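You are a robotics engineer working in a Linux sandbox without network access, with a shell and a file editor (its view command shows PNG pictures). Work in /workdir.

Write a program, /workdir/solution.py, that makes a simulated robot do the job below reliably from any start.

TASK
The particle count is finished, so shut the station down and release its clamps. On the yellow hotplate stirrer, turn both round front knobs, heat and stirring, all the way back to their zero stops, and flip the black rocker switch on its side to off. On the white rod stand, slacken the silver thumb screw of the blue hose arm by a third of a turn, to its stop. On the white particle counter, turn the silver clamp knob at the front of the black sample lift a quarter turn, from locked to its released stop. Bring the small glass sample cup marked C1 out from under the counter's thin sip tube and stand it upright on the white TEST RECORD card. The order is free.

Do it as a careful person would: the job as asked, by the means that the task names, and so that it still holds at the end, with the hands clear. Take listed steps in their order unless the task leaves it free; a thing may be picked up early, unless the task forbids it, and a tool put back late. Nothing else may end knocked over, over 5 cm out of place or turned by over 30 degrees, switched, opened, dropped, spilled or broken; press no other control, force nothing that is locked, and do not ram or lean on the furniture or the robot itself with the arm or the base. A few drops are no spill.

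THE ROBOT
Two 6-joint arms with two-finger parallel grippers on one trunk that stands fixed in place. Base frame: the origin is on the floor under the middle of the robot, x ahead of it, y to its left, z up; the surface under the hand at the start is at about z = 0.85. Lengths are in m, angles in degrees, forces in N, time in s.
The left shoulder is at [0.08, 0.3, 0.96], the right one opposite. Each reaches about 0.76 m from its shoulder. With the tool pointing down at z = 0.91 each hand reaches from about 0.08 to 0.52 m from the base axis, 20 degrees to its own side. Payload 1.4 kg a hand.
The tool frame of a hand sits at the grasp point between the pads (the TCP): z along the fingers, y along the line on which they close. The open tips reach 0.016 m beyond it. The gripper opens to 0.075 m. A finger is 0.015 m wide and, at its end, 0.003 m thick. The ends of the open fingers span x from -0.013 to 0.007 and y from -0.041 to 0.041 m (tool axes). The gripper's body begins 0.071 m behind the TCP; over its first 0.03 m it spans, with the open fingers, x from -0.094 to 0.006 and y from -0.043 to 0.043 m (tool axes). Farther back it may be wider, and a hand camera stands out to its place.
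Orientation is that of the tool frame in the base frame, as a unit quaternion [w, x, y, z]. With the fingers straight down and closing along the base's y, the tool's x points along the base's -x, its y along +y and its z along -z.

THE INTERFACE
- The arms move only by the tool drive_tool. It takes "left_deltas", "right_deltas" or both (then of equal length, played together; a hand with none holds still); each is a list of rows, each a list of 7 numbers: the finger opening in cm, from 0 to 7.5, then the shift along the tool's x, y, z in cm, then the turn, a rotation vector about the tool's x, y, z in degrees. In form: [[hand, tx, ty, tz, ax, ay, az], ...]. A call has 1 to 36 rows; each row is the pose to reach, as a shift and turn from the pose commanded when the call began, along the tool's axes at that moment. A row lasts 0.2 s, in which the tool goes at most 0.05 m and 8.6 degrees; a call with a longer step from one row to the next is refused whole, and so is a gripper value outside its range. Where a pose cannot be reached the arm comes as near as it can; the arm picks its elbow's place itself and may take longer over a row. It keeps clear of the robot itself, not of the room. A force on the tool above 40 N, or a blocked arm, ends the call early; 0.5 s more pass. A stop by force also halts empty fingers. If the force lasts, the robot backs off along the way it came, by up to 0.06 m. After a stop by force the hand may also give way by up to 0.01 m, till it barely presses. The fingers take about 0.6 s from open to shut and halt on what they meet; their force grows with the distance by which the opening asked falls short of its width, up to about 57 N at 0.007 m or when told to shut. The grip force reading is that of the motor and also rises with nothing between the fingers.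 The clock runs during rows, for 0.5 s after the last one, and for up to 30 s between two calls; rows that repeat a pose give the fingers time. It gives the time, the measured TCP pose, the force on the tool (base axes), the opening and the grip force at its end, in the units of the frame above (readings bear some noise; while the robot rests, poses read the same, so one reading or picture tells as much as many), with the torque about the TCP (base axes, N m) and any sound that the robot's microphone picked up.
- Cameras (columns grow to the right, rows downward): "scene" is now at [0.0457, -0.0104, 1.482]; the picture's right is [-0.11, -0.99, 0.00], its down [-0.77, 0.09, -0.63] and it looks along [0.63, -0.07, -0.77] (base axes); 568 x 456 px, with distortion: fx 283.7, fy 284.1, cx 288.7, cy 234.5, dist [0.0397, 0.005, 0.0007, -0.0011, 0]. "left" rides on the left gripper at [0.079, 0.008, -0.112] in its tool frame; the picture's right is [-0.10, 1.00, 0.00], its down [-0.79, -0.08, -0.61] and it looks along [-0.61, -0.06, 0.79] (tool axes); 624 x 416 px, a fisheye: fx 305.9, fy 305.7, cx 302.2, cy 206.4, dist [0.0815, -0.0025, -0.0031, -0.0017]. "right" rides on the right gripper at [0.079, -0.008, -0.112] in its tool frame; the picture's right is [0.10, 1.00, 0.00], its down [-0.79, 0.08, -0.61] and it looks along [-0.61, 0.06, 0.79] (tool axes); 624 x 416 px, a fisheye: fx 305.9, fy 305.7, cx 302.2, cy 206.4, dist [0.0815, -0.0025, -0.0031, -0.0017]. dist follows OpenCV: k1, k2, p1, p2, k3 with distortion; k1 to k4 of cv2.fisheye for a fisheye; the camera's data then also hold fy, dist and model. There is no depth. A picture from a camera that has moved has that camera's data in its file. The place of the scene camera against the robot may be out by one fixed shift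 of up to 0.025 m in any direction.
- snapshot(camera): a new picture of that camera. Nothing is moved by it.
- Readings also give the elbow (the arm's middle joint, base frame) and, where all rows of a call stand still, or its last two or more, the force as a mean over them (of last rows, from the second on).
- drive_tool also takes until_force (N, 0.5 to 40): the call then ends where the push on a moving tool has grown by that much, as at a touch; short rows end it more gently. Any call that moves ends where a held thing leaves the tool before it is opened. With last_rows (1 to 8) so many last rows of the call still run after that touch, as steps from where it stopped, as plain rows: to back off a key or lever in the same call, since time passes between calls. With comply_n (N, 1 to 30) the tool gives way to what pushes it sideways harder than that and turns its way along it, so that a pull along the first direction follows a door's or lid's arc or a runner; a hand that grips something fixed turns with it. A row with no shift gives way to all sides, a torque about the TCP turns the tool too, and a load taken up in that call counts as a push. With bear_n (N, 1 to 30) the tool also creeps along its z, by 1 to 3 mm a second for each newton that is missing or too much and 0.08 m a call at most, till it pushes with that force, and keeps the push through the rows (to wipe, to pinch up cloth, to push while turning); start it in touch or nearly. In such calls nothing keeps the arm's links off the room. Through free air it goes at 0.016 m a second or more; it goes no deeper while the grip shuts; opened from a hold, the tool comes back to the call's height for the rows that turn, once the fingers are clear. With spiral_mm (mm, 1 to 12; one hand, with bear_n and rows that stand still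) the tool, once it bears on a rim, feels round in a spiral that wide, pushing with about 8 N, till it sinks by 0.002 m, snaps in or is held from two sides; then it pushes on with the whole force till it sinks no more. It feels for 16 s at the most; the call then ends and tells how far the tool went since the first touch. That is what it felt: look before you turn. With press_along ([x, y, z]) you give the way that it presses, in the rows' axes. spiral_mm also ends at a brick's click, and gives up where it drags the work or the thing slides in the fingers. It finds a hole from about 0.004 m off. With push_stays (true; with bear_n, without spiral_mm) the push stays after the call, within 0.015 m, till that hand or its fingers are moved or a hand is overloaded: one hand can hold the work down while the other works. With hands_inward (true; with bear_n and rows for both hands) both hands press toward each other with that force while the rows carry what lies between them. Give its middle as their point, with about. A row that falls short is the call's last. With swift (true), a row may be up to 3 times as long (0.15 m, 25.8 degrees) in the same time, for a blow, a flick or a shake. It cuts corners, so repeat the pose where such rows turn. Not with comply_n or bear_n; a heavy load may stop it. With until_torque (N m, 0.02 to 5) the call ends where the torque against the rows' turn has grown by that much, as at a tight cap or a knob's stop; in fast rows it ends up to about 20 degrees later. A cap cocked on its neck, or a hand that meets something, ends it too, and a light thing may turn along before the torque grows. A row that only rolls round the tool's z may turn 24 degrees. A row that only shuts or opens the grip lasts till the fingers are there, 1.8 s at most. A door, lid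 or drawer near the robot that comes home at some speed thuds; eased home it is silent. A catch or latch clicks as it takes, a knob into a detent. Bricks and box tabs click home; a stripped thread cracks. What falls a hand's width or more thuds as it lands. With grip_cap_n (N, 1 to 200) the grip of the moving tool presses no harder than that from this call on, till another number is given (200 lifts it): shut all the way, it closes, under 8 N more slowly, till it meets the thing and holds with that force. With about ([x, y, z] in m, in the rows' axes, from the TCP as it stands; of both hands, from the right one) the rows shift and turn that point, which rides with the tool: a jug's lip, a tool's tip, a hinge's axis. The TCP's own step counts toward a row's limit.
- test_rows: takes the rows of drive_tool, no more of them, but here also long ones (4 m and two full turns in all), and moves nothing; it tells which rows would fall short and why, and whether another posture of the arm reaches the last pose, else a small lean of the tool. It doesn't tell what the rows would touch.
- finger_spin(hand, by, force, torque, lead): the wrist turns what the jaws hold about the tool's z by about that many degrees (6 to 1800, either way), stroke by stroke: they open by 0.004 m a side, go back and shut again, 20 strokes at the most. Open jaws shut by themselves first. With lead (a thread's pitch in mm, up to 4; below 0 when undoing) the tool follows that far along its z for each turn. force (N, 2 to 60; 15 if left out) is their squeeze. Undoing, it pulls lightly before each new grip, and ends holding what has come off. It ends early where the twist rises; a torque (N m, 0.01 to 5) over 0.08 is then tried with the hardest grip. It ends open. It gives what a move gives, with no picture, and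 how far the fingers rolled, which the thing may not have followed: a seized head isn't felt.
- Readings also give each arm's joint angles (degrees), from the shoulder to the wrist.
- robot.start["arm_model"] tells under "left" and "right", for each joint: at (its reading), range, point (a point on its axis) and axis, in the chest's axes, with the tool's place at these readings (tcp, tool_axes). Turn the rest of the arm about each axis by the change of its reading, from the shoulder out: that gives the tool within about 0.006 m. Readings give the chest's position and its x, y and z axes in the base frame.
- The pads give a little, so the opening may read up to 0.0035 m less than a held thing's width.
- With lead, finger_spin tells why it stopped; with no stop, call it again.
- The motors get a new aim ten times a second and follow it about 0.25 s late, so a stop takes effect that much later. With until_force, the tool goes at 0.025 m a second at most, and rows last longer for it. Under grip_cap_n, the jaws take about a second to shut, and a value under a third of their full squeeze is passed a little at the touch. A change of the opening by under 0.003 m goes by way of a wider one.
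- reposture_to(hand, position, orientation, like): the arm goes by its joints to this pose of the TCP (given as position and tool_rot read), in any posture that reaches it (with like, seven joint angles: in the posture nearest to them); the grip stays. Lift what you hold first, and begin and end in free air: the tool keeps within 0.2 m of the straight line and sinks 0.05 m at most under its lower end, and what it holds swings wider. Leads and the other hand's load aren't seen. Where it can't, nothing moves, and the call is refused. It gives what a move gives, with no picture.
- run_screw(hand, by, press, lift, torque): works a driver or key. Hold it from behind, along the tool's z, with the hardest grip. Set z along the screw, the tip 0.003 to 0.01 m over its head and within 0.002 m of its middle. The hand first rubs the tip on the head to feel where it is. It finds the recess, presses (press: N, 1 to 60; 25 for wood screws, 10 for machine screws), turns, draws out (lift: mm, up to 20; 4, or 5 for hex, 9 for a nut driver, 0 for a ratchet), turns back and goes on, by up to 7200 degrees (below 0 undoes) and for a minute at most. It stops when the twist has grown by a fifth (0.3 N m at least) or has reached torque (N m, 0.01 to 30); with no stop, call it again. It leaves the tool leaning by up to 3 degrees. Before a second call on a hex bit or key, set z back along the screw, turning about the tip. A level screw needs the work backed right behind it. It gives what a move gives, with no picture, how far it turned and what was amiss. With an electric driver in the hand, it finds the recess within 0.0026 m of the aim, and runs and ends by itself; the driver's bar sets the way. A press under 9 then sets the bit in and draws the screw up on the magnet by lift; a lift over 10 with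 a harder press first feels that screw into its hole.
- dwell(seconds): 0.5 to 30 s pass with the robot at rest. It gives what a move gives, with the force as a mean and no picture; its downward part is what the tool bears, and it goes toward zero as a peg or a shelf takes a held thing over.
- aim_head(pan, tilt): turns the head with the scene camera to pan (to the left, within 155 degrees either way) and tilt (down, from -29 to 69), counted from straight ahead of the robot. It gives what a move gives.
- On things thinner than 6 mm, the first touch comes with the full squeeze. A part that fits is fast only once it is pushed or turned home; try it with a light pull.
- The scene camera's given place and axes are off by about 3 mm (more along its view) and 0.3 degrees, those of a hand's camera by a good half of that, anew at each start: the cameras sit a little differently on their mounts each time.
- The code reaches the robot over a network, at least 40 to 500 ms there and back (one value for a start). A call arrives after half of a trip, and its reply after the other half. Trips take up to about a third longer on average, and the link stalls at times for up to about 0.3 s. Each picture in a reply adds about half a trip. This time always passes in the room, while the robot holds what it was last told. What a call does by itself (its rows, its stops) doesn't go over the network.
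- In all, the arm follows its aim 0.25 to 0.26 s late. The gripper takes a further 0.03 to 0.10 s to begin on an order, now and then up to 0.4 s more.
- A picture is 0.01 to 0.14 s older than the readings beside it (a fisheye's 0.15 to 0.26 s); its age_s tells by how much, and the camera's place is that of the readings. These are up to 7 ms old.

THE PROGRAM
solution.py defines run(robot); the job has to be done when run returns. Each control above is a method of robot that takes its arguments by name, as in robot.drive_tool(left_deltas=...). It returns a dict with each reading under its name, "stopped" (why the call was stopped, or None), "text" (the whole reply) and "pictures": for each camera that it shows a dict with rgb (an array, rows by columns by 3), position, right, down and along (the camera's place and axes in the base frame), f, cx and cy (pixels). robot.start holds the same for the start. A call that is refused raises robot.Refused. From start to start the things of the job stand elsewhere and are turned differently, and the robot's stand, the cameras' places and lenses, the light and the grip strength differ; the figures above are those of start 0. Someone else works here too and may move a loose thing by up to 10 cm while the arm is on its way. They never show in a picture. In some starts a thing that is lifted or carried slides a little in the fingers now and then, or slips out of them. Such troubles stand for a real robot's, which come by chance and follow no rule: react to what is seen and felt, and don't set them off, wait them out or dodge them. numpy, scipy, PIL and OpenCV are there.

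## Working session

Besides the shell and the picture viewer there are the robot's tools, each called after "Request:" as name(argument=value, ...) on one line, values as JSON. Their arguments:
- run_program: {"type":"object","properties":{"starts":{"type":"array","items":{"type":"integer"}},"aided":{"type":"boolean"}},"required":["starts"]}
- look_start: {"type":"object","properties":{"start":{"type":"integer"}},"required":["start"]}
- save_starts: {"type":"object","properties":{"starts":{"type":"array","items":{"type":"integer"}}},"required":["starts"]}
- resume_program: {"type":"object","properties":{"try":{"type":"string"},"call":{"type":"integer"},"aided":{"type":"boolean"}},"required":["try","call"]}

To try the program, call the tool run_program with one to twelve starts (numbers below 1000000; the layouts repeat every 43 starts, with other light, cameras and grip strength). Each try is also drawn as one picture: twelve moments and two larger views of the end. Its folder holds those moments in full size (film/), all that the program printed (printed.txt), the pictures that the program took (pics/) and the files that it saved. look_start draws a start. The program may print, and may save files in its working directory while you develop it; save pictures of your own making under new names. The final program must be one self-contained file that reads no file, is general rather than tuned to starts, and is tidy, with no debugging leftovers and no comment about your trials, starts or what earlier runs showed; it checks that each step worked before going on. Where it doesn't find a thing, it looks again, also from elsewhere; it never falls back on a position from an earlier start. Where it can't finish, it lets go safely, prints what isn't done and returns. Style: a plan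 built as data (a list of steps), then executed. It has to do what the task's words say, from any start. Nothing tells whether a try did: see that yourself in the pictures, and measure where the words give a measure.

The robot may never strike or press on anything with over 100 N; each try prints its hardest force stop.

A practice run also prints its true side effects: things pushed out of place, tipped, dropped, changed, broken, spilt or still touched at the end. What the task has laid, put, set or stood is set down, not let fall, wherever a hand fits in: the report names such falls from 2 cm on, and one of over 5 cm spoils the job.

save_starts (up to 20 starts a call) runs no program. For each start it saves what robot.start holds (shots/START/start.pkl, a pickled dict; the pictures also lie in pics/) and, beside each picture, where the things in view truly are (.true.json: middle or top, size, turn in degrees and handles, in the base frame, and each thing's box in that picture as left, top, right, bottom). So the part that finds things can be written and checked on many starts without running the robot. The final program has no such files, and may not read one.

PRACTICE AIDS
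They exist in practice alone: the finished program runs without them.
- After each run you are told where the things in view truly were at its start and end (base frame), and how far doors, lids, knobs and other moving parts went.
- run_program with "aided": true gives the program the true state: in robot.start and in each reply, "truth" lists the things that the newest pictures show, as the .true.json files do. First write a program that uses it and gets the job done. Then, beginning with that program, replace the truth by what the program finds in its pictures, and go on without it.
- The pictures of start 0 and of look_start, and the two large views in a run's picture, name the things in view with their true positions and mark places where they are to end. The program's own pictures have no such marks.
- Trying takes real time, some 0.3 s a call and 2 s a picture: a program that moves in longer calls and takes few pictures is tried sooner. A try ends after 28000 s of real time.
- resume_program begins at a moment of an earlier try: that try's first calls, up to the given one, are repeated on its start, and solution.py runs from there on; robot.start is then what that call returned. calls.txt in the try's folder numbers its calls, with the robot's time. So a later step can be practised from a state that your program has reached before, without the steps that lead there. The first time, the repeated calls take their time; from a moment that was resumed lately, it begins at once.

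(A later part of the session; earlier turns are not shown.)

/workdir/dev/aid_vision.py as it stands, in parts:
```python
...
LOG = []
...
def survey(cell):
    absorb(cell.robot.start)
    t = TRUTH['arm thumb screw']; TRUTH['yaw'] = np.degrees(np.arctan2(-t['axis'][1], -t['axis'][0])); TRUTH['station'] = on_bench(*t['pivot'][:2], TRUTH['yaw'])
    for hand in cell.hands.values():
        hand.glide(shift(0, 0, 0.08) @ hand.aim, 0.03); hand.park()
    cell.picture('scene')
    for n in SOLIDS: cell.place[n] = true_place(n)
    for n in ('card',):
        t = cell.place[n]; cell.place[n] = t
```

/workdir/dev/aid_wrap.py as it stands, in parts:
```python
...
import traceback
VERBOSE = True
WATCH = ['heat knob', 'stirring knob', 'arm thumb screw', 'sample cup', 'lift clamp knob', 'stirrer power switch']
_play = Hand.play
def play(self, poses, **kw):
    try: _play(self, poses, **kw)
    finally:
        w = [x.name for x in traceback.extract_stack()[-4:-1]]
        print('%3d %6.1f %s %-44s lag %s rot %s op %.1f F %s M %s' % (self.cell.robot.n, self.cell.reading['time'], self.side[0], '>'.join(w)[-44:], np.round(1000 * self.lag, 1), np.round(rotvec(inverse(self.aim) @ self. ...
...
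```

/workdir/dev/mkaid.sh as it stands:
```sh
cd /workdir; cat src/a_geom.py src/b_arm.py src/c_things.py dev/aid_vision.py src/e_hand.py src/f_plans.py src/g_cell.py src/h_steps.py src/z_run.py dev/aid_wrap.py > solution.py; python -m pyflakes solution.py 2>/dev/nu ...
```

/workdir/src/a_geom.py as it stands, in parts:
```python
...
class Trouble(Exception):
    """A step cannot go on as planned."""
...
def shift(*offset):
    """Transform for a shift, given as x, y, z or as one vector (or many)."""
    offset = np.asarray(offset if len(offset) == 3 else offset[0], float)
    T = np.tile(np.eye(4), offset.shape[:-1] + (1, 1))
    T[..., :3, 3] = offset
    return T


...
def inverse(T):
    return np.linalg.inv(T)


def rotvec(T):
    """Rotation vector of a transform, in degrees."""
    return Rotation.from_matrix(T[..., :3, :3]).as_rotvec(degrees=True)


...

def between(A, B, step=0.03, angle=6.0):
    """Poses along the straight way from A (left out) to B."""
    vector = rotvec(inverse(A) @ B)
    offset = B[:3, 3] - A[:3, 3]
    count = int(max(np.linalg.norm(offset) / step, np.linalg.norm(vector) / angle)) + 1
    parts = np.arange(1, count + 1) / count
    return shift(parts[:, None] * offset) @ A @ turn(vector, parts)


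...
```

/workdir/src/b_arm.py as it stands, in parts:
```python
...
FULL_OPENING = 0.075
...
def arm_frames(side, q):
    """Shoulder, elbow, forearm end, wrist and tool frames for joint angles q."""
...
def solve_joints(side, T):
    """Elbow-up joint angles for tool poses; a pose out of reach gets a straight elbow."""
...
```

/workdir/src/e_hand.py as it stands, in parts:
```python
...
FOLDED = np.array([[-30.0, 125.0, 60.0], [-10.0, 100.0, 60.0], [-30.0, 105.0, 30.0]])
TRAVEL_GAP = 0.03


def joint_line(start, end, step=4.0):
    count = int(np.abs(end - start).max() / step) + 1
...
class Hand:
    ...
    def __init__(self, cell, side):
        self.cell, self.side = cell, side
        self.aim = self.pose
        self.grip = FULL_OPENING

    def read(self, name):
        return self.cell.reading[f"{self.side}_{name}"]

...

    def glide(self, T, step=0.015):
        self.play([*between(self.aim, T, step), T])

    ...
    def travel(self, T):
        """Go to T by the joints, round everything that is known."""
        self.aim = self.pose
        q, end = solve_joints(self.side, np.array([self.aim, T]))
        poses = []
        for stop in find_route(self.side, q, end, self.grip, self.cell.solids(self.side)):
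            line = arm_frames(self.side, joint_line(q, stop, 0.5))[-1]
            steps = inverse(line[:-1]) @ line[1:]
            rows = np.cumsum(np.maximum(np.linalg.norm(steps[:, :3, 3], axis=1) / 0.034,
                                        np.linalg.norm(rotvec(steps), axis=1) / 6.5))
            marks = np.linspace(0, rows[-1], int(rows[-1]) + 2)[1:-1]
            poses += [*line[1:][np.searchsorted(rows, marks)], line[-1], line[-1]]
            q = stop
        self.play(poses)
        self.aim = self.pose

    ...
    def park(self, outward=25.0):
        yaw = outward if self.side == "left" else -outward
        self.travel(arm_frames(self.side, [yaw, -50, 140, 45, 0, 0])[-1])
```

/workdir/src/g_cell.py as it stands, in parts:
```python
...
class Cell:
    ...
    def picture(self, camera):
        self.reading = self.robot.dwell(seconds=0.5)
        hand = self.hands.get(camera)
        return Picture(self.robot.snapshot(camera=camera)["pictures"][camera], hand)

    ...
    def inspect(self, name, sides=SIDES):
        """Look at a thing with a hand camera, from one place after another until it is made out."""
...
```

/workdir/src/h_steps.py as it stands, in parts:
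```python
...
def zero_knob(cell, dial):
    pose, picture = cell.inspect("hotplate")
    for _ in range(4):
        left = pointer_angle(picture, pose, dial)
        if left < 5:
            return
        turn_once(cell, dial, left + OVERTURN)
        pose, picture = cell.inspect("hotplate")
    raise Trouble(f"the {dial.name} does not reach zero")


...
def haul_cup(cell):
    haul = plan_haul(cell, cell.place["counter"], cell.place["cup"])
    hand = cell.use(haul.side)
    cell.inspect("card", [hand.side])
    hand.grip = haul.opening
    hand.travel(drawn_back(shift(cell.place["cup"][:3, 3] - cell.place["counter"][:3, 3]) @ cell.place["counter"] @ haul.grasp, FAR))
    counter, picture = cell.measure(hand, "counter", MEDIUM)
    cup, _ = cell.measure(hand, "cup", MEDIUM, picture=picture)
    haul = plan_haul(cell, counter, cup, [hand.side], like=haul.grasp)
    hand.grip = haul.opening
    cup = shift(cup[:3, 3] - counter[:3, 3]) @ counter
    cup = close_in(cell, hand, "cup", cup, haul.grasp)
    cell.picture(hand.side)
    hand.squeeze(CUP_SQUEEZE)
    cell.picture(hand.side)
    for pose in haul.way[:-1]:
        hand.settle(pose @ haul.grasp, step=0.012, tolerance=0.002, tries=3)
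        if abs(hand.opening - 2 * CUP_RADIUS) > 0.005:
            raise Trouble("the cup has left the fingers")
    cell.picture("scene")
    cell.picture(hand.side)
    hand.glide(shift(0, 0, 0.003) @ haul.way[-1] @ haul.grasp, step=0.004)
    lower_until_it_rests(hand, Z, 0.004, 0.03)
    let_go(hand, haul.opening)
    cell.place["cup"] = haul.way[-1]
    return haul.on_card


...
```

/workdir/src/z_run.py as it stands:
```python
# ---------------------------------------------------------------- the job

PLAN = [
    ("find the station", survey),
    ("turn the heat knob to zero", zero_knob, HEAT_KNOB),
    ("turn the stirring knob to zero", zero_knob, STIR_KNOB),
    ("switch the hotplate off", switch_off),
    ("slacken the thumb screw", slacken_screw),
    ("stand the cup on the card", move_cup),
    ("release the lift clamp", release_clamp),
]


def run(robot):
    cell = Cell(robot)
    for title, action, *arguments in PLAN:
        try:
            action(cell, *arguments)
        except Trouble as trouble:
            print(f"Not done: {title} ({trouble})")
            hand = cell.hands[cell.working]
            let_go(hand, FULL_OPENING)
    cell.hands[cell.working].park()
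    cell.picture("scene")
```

View /workdir/view/a.png

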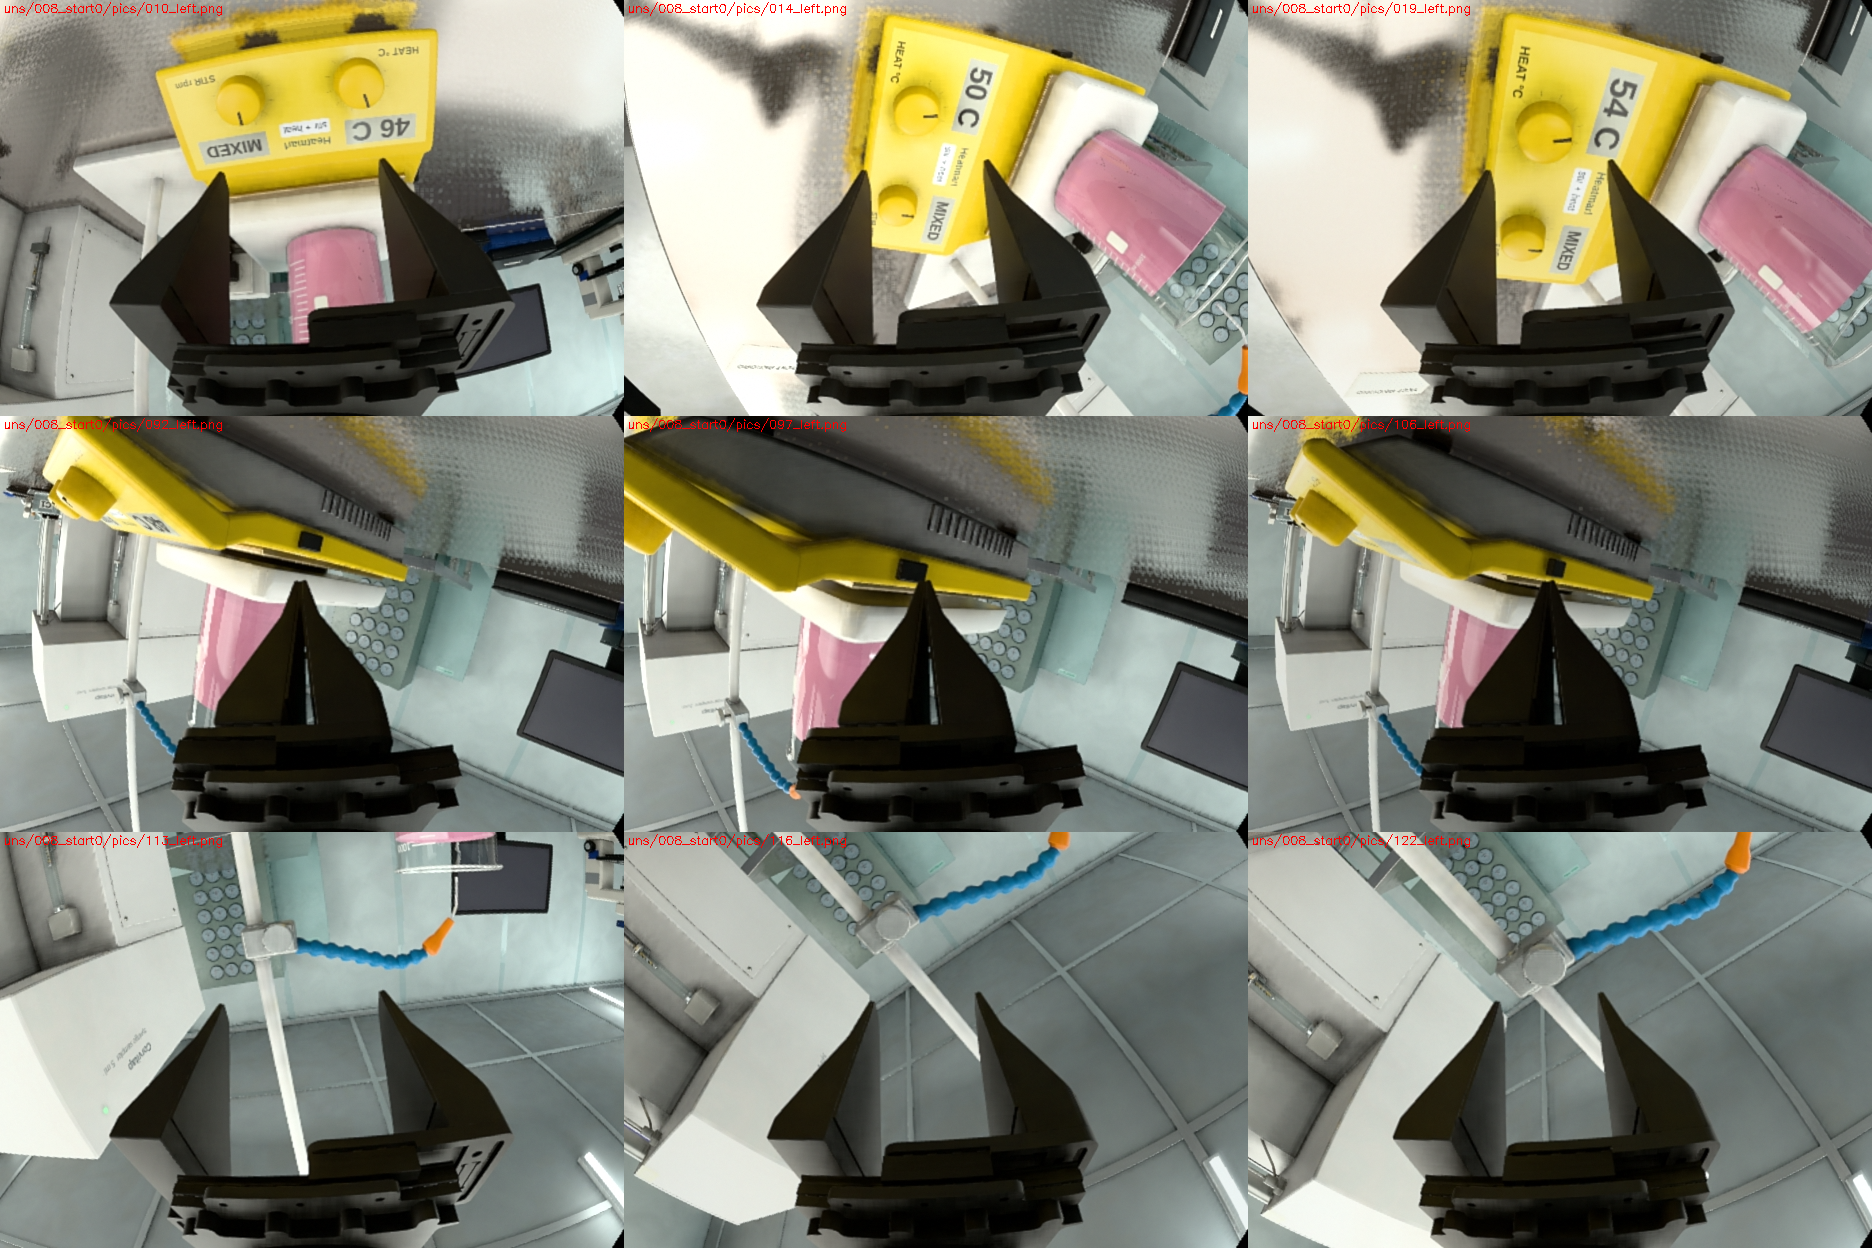

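View /workdir/view/b.png

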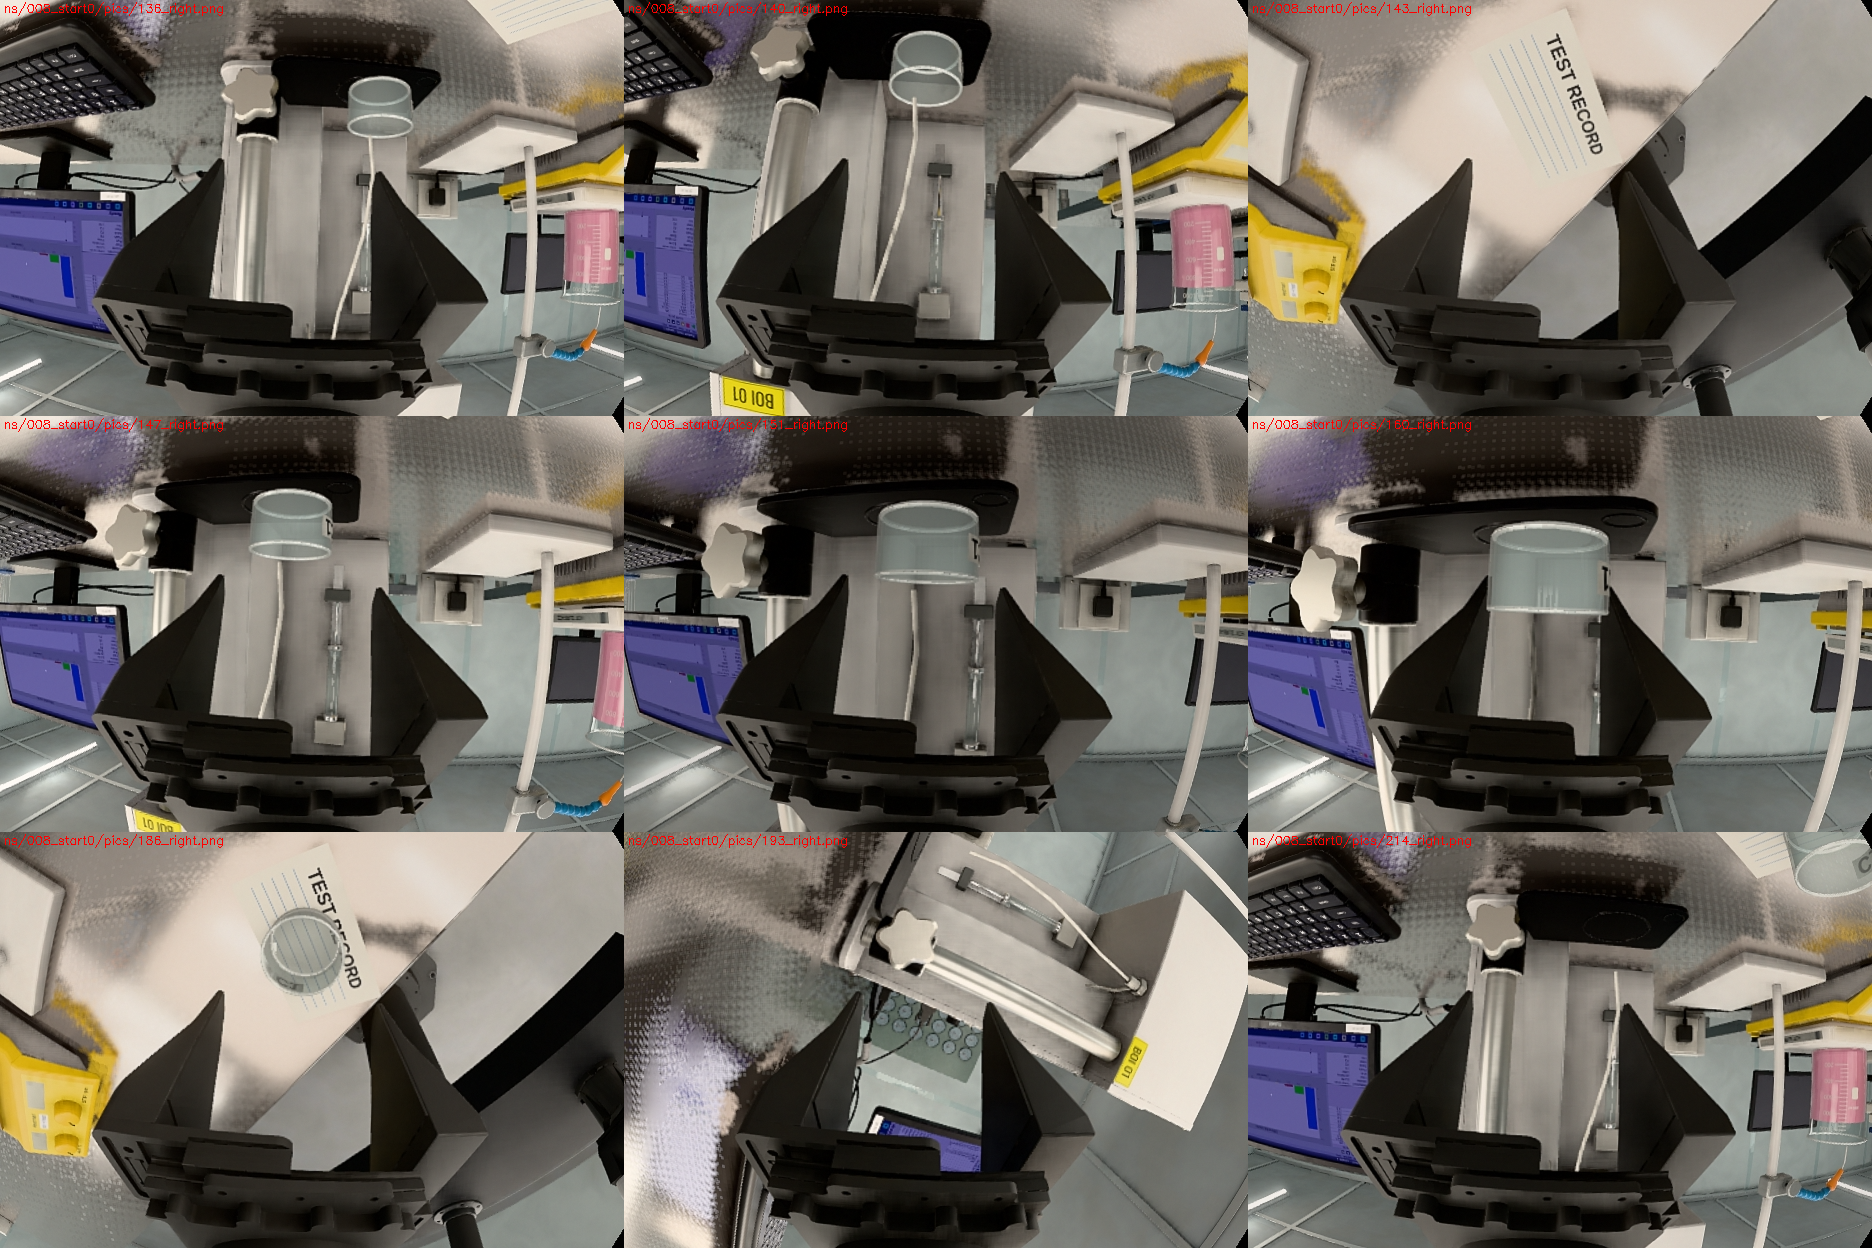

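```bash
cd /workdir && python - <<'E'
s=open('src/e_hand.py').read()
s=s.replace('''TRAVEL_GAP = 0.03
''','''TRAVEL_GAP = 0.03
# Friction leaves each joint this many degrees behind its command, in the way it last moved.
JOINT_DRAG = np.array([0.22, 0.62, 0.42, 0.25, 0.2, 0.15])
''')
s=s.replace('''        self.grip = FULL_OPENING

''','''        self.grip = FULL_OPENING
        self.way = np.zeros(6)

''',1)
a=s.index('    def play'); b=s.index('    def glide')
s=s[:a]+'''    def commands(self, poses):
        """The present command and those that bring the tool through `poses` against friction."""
        poses = np.array([self.aim, *poses])
        q = solve_joints(self.side, poses)
        ways = [self.way]
        for step in np.diff(q, axis=0):
            ways.append(np.clip(ways[-1] + step / 0.12, -1, 1))
        self.way = ways[-1]
        led = arm_frames(self.side, q + JOINT_DRAG * np.array(ways))[-1]
        return led @ inverse(arm_frames(self.side, q)[-1]) @ poses

    def play(self, poses, **options):
        for first in range(0, len(poses), 36):
            part = poses[first:first + 36]
            commands = self.commands(part)
            steps = inverse(commands[0]) @ commands[1:]
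            rows = np.c_[np.full(len(part), 100 * self.grip), 100 * steps[:, :3, 3], rotvec(steps)]
            self.cell.reading = self.cell.robot.drive_tool(
                **{f"{self.side}_deltas": rows.tolist()}, **options)
            self.aim = part[-1]
            if self.cell.reading["stopped"]:
                self.aim = self.pose
                raise Trouble(f"the {self.side} arm stopped: {self.cell.reading['stopped']}")

'''+s[b:]
s=s.replace("/ 0.034,","/ 0.028,").replace("/ 6.5))","/ 5.5))").replace("[yaw, -50, 140, 45, 0, 0]","[yaw, -48, 128, 50, 0, 0]")
open('src/e_hand.py','w').write(s)
s=open('src/a_geom.py').read()
s=s.replace("def between(A, B, step=0.03, angle=6.0):","def between(A, B, step, angle=5.5):")
open('src/a_geom.py','w').write(s)
s=open('dev/aid_wrap.py').read()
s=s.replace("    try: _play(self, poses, **kw)\n    finally:\n","    w0 = self.way.copy(); a0 = self.aim; p0 = self.pose\n    try: _play(self, poses, **kw)\n    finally:\n        LOG.append(dict(kind='play', side=self.side, w0=w0, w1=self.way.copy(), a0=a0, p0=p0, a1=self.aim, p1=self.pose, where=[x.name for x in traceback.extract_stack()[-6:-1]]))\n")
s=s.replace("VERBOSE = True","VERBOSE = False")
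open('dev/aid_wrap.py','w').write(s)
s=open('dev/aid_vision.py').read()
s=s.replace("hand.glide(shift(0, 0, 0.08) @ hand.aim, 0.03)","hand.glide(shift(0, 0, 0.08) @ hand.aim, 0.025)")
open('dev/aid_vision.py','w').write(s)
s=open('src/z_run.py').read()
s=s.replace('''    cell.picture("scene")
''','''    cell.picture("scene")
    print("\\n" * 40)
''')
open('src/z_run.py','w').write(s)
s=open('src/h_steps.py').read()
s=s.replace('''    cell.inspect("hotplate")


# ---------------------------------------------------------------- the cup''','''    cell.inspect("hotplate")


# ---------------------------------------------------------------- the cup''')
open('src/h_steps.py','w').write(s)
E
sed -i 's/    print("\\n" \* 40)/    print(" " * 2500)/' src/z_run.py; sh dev/mkaid.sh
```

```text
(no output)
```

Request:
run_program(starts=[1,10,29,34], aided=true)

```text
start 1: the program ran to its end; ended at 201 s after 135 calls; force stops 1, the hardest at 40 N; side effects: none; picture: runs/009_start1/film.png
truly, at the start (base frame, m): heat knob middle [0.558, -0.499, 0.901], turned to 120.0 degrees (shut 0.0, open 270.0); stirring knob middle [0.501, -0.561, 0.901], turned to 135.0 degrees (shut 0.0, open 270.0); stirrer power switch middle [0.697, -0.54, 0.902], turned to 13.0 degrees (shut -13.0, open 13.0); arm thumb screw middle [0.493, -0.717, 1.152], turned to 0.0 degrees (shut 0.0, open 120.0); lift clamp knob middle [0.141, -0.91, 0.902], turned to 0.0 degrees (shut 0.0, open 90.0); sample cup middle [0.209, -0.864, 0.892], turned -146.0 degrees; test record card middle [0.216, -0.66, 0.851], turned -62.0 degrees; sample lift middle [0.199, -0.909, 0.884], slid to -0.0 (shut 0.0, open 0.035); tube stand middle [0.535, -0.815, 1.21], turned -135.0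 degrees; control key middle [0.015, -0.993, 0.873], slid to -0.0 (shut 0.0, open 0.003); shift key middle [0.024, -1.012, 0.874], slid to -0.0 (shut 0.0, open 0.003); caps lock key middle [0.042, -1.02, 0.876], slid to -0.0 (shut 0.0, open 0.003); tab key middle [0.059, -1.03, 0.878], slid to -0.0 (shut 0.0, open 0.003); function key middle [0.002, -1.01, 0.873], slid to -0.0 (shut 0.0, open 0.003); tote lid middle [0.332, -0.863, 0.539], turned -135.0 degrees
truly, at the end (base frame, m): heat knob middle [0.558, -0.499, 0.901], turned to 27.2 degrees (shut 0.0, open 270.0); stirring knob middle [0.501, -0.561, 0.901], turned to 0.1 degrees (shut 0.0, open 270.0); stirrer power switch middle [0.697, -0.54, 0.902], turned to 13.0 degrees (shut -13.0, open 13.0); arm thumb screw middle [0.493, -0.717, 1.152], turned to 0.5 degrees (shut 0.0, open 120.0); lift clamp knob middle [0.141, -0.91, 0.902], turned to 0.0 degrees (shut 0.0, open 90.0); sample cup middle [0.205, -0.872, 0.892], turned -151.0 degrees; test record card middle [0.216, -0.66, 0.851], turned -62.0 degrees
truly, parts that move: heat knob turns from 0 (shut) to 270 (open) degrees: 120 at the start, 2.1 to 120 on the way, 27.2 at the end; stirring knob turns from 0 (shut) to 270 (open) degrees: 135 at the start, -0 to 135 on the way, 0.1 at the end; stirrer power switch turns from -13 (shut) to 13 (open) degrees: 13 at the start, 13 to 13 on the way, 13 at the end; arm thumb screw turns from 0 (shut) to 120 (open) degrees: 0 at the start, 0 to 0.5 on the way, 0.5 at the end; lift clamp knob turns from 0 (shut) to 90 (open) degrees: 0 at the start, 0 to 0.9 on the way, 0 at the end; sample lift slides from 0 (shut) to 35 (open) mm: -0 at the start, -0 to -0 on the way, 0 at the end; control key slides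 from 0 (shut) to 3 (open) mm: -0 at the start, -0 to -0 on the way, -0 at the end; shift key slides from 0 (shut) to 3 (open) mm: -0 at the start, -0 to -0 on the way, -0 at the end

start 10: the program ran to its end; ended at 344 s after 241 calls; force stops 0; side effects: none; picture: runs/009_start10/film.png
truly, at the start (base frame, m): heat knob middle [0.648, 0.191, 0.901], turned to 120.0 degrees (shut 0.0, open 270.0); stirring knob middle [0.651, 0.107, 0.901], turned to 135.0 degrees (shut 0.0, open 270.0); arm thumb screw middle [0.755, -0.008, 1.152], turned to 0.0 degrees (shut 0.0, open 120.0); lift clamp knob middle [0.643, -0.394, 0.902], turned to 0.0 degrees (shut 0.0, open 90.0); sample cup middle [0.667, -0.278, 0.892], turned 152.0 degrees; test record card middle [0.533, 0.028, 0.851], turned -44.0 degrees; sample lift middle [0.684, -0.352, 0.884], slid to -0.0 (shut 0.0, open 0.035); control key middle [0.613, -0.542, 0.873], slid to -0.0 (shut 0.0, open 0.003); function key middle [0.616, -0.563, 0.873], slid to -0.0 (shut 0.0, open 0.003); shift key middle [0.633, -0.549, 0.874], slid to -0.0 (shut 0.0, open 0.003); caps lock key middle [0.651, -0.541, 0.876], slid to -0.0 (shut 0.0, open 0.003); system key middle [0.618, -0.582, 0.873], slid to -0.0 (shut 0.0, open 0.003); tab key middle [0.67, -0.537, 0.878], slid to -0.0 (shut 0.0, open 0.003); letter z key middle [0.637, -0.579, 0.874], slid to -0.0 (shut 0.0, open 0.003); grave key middle [0.688, -0.53, 0.88], slid to -0.0 (shut 0.0, open 0.003); letter a key middle [0.654, -0.567, 0.876], slid to -0.0 (shut 0.0, open 0.003)
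truly, at the end (base frame, m): heat knob middle [0.648, 0.191, 0.901], turned to 1.8 degrees (shut 0.0, open 270.0); stirring knob middle [0.651, 0.107, 0.901], turned to 0.1 degrees (shut 0.0, open 270.0); stirrer power switch middle [0.775, 0.261, 0.902], turned to 11.1 degrees (shut -13.0, open 13.0); arm thumb screw middle [0.757, -0.004, 1.078], turned to 119.8 degrees (shut 0.0, open 120.0); lift clamp knob middle [0.643, -0.394, 0.902], turned to 89.7 degrees (shut 0.0, open 90.0); sample cup middle [0.536, 0.021, 0.87], turned 156.0 degrees; test record card middle [0.536, 0.03, 0.851], turned -44.0 degrees; control key middle [0.613, -0.542, 0.873], slid to -0.0 (shut 0.0, open 0.003); function key middle [0.616, -0.563, 0.873], slid to -0.0 (shut 0.0, open 0.003); shift key middle [0.633, -0.549, 0.874], slid to -0.0 (shut 0.0, open 0.003); system key middle [0.618, -0.582, 0.873], slid to -0.0 (shut 0.0, open 0.003)
truly, parts that move: heat knob turns from 0 (shut) to 270 (open) degrees: 120 at the start, -0 to 120 on the way, 1.8 at the end; stirring knob turns from 0 (shut) to 270 (open) degrees: 135 at the start, 0 to 135.6 on the way, 0.1 at the end; arm thumb screw turns from 0 (shut) to 120 (open) degrees: 0 at the start, 0 to 120 on the way, 119.8 at the end; lift clamp knob turns from 0 (shut) to 90 (open) degrees: 0 at the start, 0 to 90 on the way, 89.7 at the end; sample lift slides from 0 (shut) to 35 (open) mm: -0 at the start, -0 to -0 on the way, -0 at the end; control key slides from 0 (shut) to 3 (open) mm: -0 at the start, -0 to -0 on the way, -0 at the end; function key slides from 0 (shut) to 3 (open) mm: -0 at the start, -0 to -0 on the way, -0 at the end; shift key slides from 0 (shut) to 3 (open) mm: -0 at the start, -0 to -0 on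 the way, -0 at the end

start 29: the program ran to its end; ended at 423 s after 258 calls; force stops 1, the hardest at 44 N; side effects: none; picture: runs/009_start29/film.png
truly, at the start (base frame, m): heat knob middle [0.548, 0.441, 0.901], turned to 120.0 degrees (shut 0.0, open 270.0); stirring knob middle [0.551, 0.357, 0.901], turned to 135.0 degrees (shut 0.0, open 270.0); arm thumb screw middle [0.655, 0.242, 1.152], turned to 0.0 degrees (shut 0.0, open 120.0); lift clamp knob middle [0.543, -0.144, 0.902], turned to 0.0 degrees (shut 0.0, open 90.0); sample cup middle [0.593, -0.083, 0.892], turned 90.0 degrees; test record card middle [0.395, 0.16, 0.851], turned 89.0 degrees; control key middle [0.513, -0.292, 0.873], slid to -0.0 (shut 0.0, open 0.003); caps lock key middle [0.551, -0.291, 0.876], slid to -0.0 (shut 0.0, open 0.003); tab key middle [0.57, -0.287, 0.878], slid to -0.0 (shut 0.0, open 0.003); space key middle [0.529, -0.414, 0.873], slid to -0.0 (shut 0.0, open 0.003); letter q key middle [0.573, -0.31, 0.878], slid to -0.0 (shut 0.0, open 0.003); grave key middle [0.588, -0.28, 0.88], slid to -0.0 (shut 0.0, open 0.003); one key middle [0.59, -0.298, 0.88], slid to -0.0 (shut 0.0, open 0.003); two key middle [0.593, -0.317, 0.88], slid to -0.0 (shut 0.0, open 0.003); letter n key middle [0.549, -0.423, 0.874], slid to -0.0 (shut 0.0, open 0.003); three key middle [0.595, -0.336, 0.88], slid to -0.0 (shut 0.0, open 0.003)
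truly, at the end (base frame, m): heat knob middle [0.548, 0.441, 0.901], turned to 0.0 degrees (shut 0.0, open 270.0); stirring knob middle [0.551, 0.357, 0.901], turned to 0.0 degrees (shut 0.0, open 270.0); arm thumb screw middle [0.657, 0.244, 1.078], turned to 120.0 degrees (shut 0.0, open 120.0); lift clamp knob middle [0.543, -0.144, 0.902], turned to 49.6 degrees (shut 0.0, open 90.0); sample cup middle [0.396, 0.161, 0.87], turned 90.0 degrees; test record card middle [0.398, 0.159, 0.851], turned 89.0 degrees; alt key middle [0.521, -0.35, 0.873], slid to -0.0 (shut 0.0, open 0.003); system key middle [0.518, -0.332, 0.873], slid to -0.0 (shut 0.0, open 0.003); function key middle [0.516, -0.313, 0.873], slid to -0.0 (shut 0.0, open 0.003); control key middle [0.513, -0.292, 0.873], slid to -0.0 (shut 0.0, open 0.003); space key middle [0.529, -0.414, 0.873], slid to -0.0 (shut 0.0, open 0.003); letter x key middle [0.539, -0.348, 0.874], slid to -0.0 (shut 0.0, open 0.003); letter c key middle [0.542, -0.367, 0.874], slid to -0.0 (shut 0.0, open 0.003); letter z key middle [0.537, -0.329, 0.874], slid to -0.0 (shut 0.0, open 0.003); letter v key middle [0.544, -0.386, 0.874], slid to -0.0 (shut 0.0, open 0.003); shift key middle [0.533, -0.299, 0.874], slid to -0.0 (shut 0.0, open 0.003)
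truly, parts that move: heat knob turns from 0 (shut) to 270 (open) degrees: 120 at the start, -0 to 120 on the way, 0 at the end; stirring knob turns from 0 (shut) to 270 (open) degrees: 135 at the start, -0 to 135 on the way, 0 at the end; arm thumb screw turns from 0 (shut) to 120 (open) degrees: 0 at the start, 0 to 120 on the way, 120 at the end; lift clamp knob turns from 0 (shut) to 90 (open) degrees: 0 at the start, 0 to 49.6 on the way, 49.6 at the end; control key slides from 0 (shut) to 3 (open) mm: -0 at the start, -0 to -0 on the way, -0 at the end; caps lock key slides from 0 (shut) to 3 (open) mm: -0 at the start, -0 to -0 on the way, -0 at the end; tab key slides from 0 (shut) to 3 (open) mm: -0 at the start, -0 to -0 on the way, -0 at the end; space key slides from 0 (shut) to 3 (open) mm: -0 at the start, -0 to -0 on the way, -0 at the end

start 34: the program ran to its end; ended at 399 s after 268 calls; force stops 0; side effects: none; picture: runs/009_start34/film.png
truly, at the start (base frame, m): heat knob middle [0.648, 0.041, 0.901], turned to 120.0 degrees (shut 0.0, open 270.0); stirring knob middle [0.651, -0.043, 0.901], turned to 135.0 degrees (shut 0.0, open 270.0); stirrer power switch middle [0.775, 0.111, 0.902], turned to 13.0 degrees (shut -13.0, open 13.0); arm thumb screw middle [0.755, -0.158, 1.152], turned to 0.0 degrees (shut 0.0, open 120.0); lift clamp knob middle [0.643, -0.544, 0.902], turned to 0.0 degrees (shut 0.0, open 90.0); sample cup middle [0.677, -0.475, 0.892], turned 110.0 degrees; test record card middle [0.558, -0.2, 0.851], turned -175.0 degrees; sample lift middle [0.684, -0.502, 0.884], slid to -0.0 (shut 0.0, open 0.035); control key middle [0.613, -0.692, 0.873], slid to -0.0 (shut 0.0, open 0.003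)
truly, at the end (base frame, m): heat knob middle [0.648, 0.041, 0.901], turned to 0.0 degrees (shut 0.0, open 270.0); stirring knob middle [0.651, -0.043, 0.901], turned to 2.2 degrees (shut 0.0, open 270.0); arm thumb screw middle [0.756, -0.156, 1.078], turned to 119.9 degrees (shut 0.0, open 120.0); lift clamp knob middle [0.643, -0.544, 0.902], turned to 89.9 degrees (shut 0.0, open 90.0); sample cup middle [0.56, -0.202, 0.87], turned 110.0 degrees; test record card middle [0.562, -0.199, 0.851], turned -175.0 degrees
truly, parts that move: heat knob turns from 0 (shut) to 270 (open) degrees: 120 at the start, -0 to 120 on the way, 0 at the end; stirring knob turns from 0 (shut) to 270 (open) degrees: 135 at the start, 2.2 to 135 on the way, 2.2 at the end; stirrer power switch turns from -13 (shut) to 13 (open) degrees: 13 at the start, -8.3 to 13 on the way, -7 at the end; arm thumb screw turns from 0 (shut) to 120 (open) degrees: 0 at the start, 0 to 120 on the way, 119.9 at the end; lift clamp knob turns from 0 (shut) to 90 (open) degrees: 0 at the start, 0 to 90 on the way, 89.9 at the end; sample lift slides from 0 (shut) to 35 (open) mm: -0 at the start, -0 to -0 on the way, -0 at the end; control key slides from 0 (shut) to 3 (open) mm: -0 at the start, -0 to -0 on the way, -0 at the end; blue hose arm turns from 0 (shut) to 110 (open) degrees: 0 at the start, 0 to 0.6 on the way, 0 at the end
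```

```bash
cd /workdir; for d in runs/009* runs/01[0-2]*; do echo $d; grep -E "Not done|STOPPED|  !|looking|Trace|Error" $d/printed.txt | cut -c1-220; done
```

```text
runs/009_start1
STOPPED 29 stopped in row 4 (right hand): the held thing left the tool; the commanded pose is now the measured one
Not done: turn the heat knob to zero (the right arm stopped: stopped in row 4 (right hand): the held thing left the tool; the commanded pose is now the measured one)
Not done: switch the hotplate off (the right arm does not get to its place)
Not done: slacken the thumb screw (the fingers missed the thumb screw)
STOPPED 111 stopped in row 2 (right hand): the force on the tool passed its limit at 40 N (the readings are from after the stop); the commanded pose is now the measured one
Not done: stand the cup on the card (the right arm stopped: stopped in row 2 (right hand): the force on the tool passed its limit at 40 N (the readings are from after the stop); the commanded pose is now the measured one
Not done: release the lift clamp (the fingers missed the clamp knob)
runs/009_start10
runs/009_start29
STOPPED 252 stopped in row 2 (right hand): the force on the tool passed its limit at 44 N (the readings are from after the stop); the commanded pose is now the measured one
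Not done: release the lift clamp (the right arm stopped: stopped in row 2 (right hand): the force on the tool passed its limit at 44 N (the readings are from after the stop); the commanded pose is now the measured one)
runs/009_start34
runs/01[0-2]*grep: runs/01[0-2]*/printed.txt: No such file or directory
```

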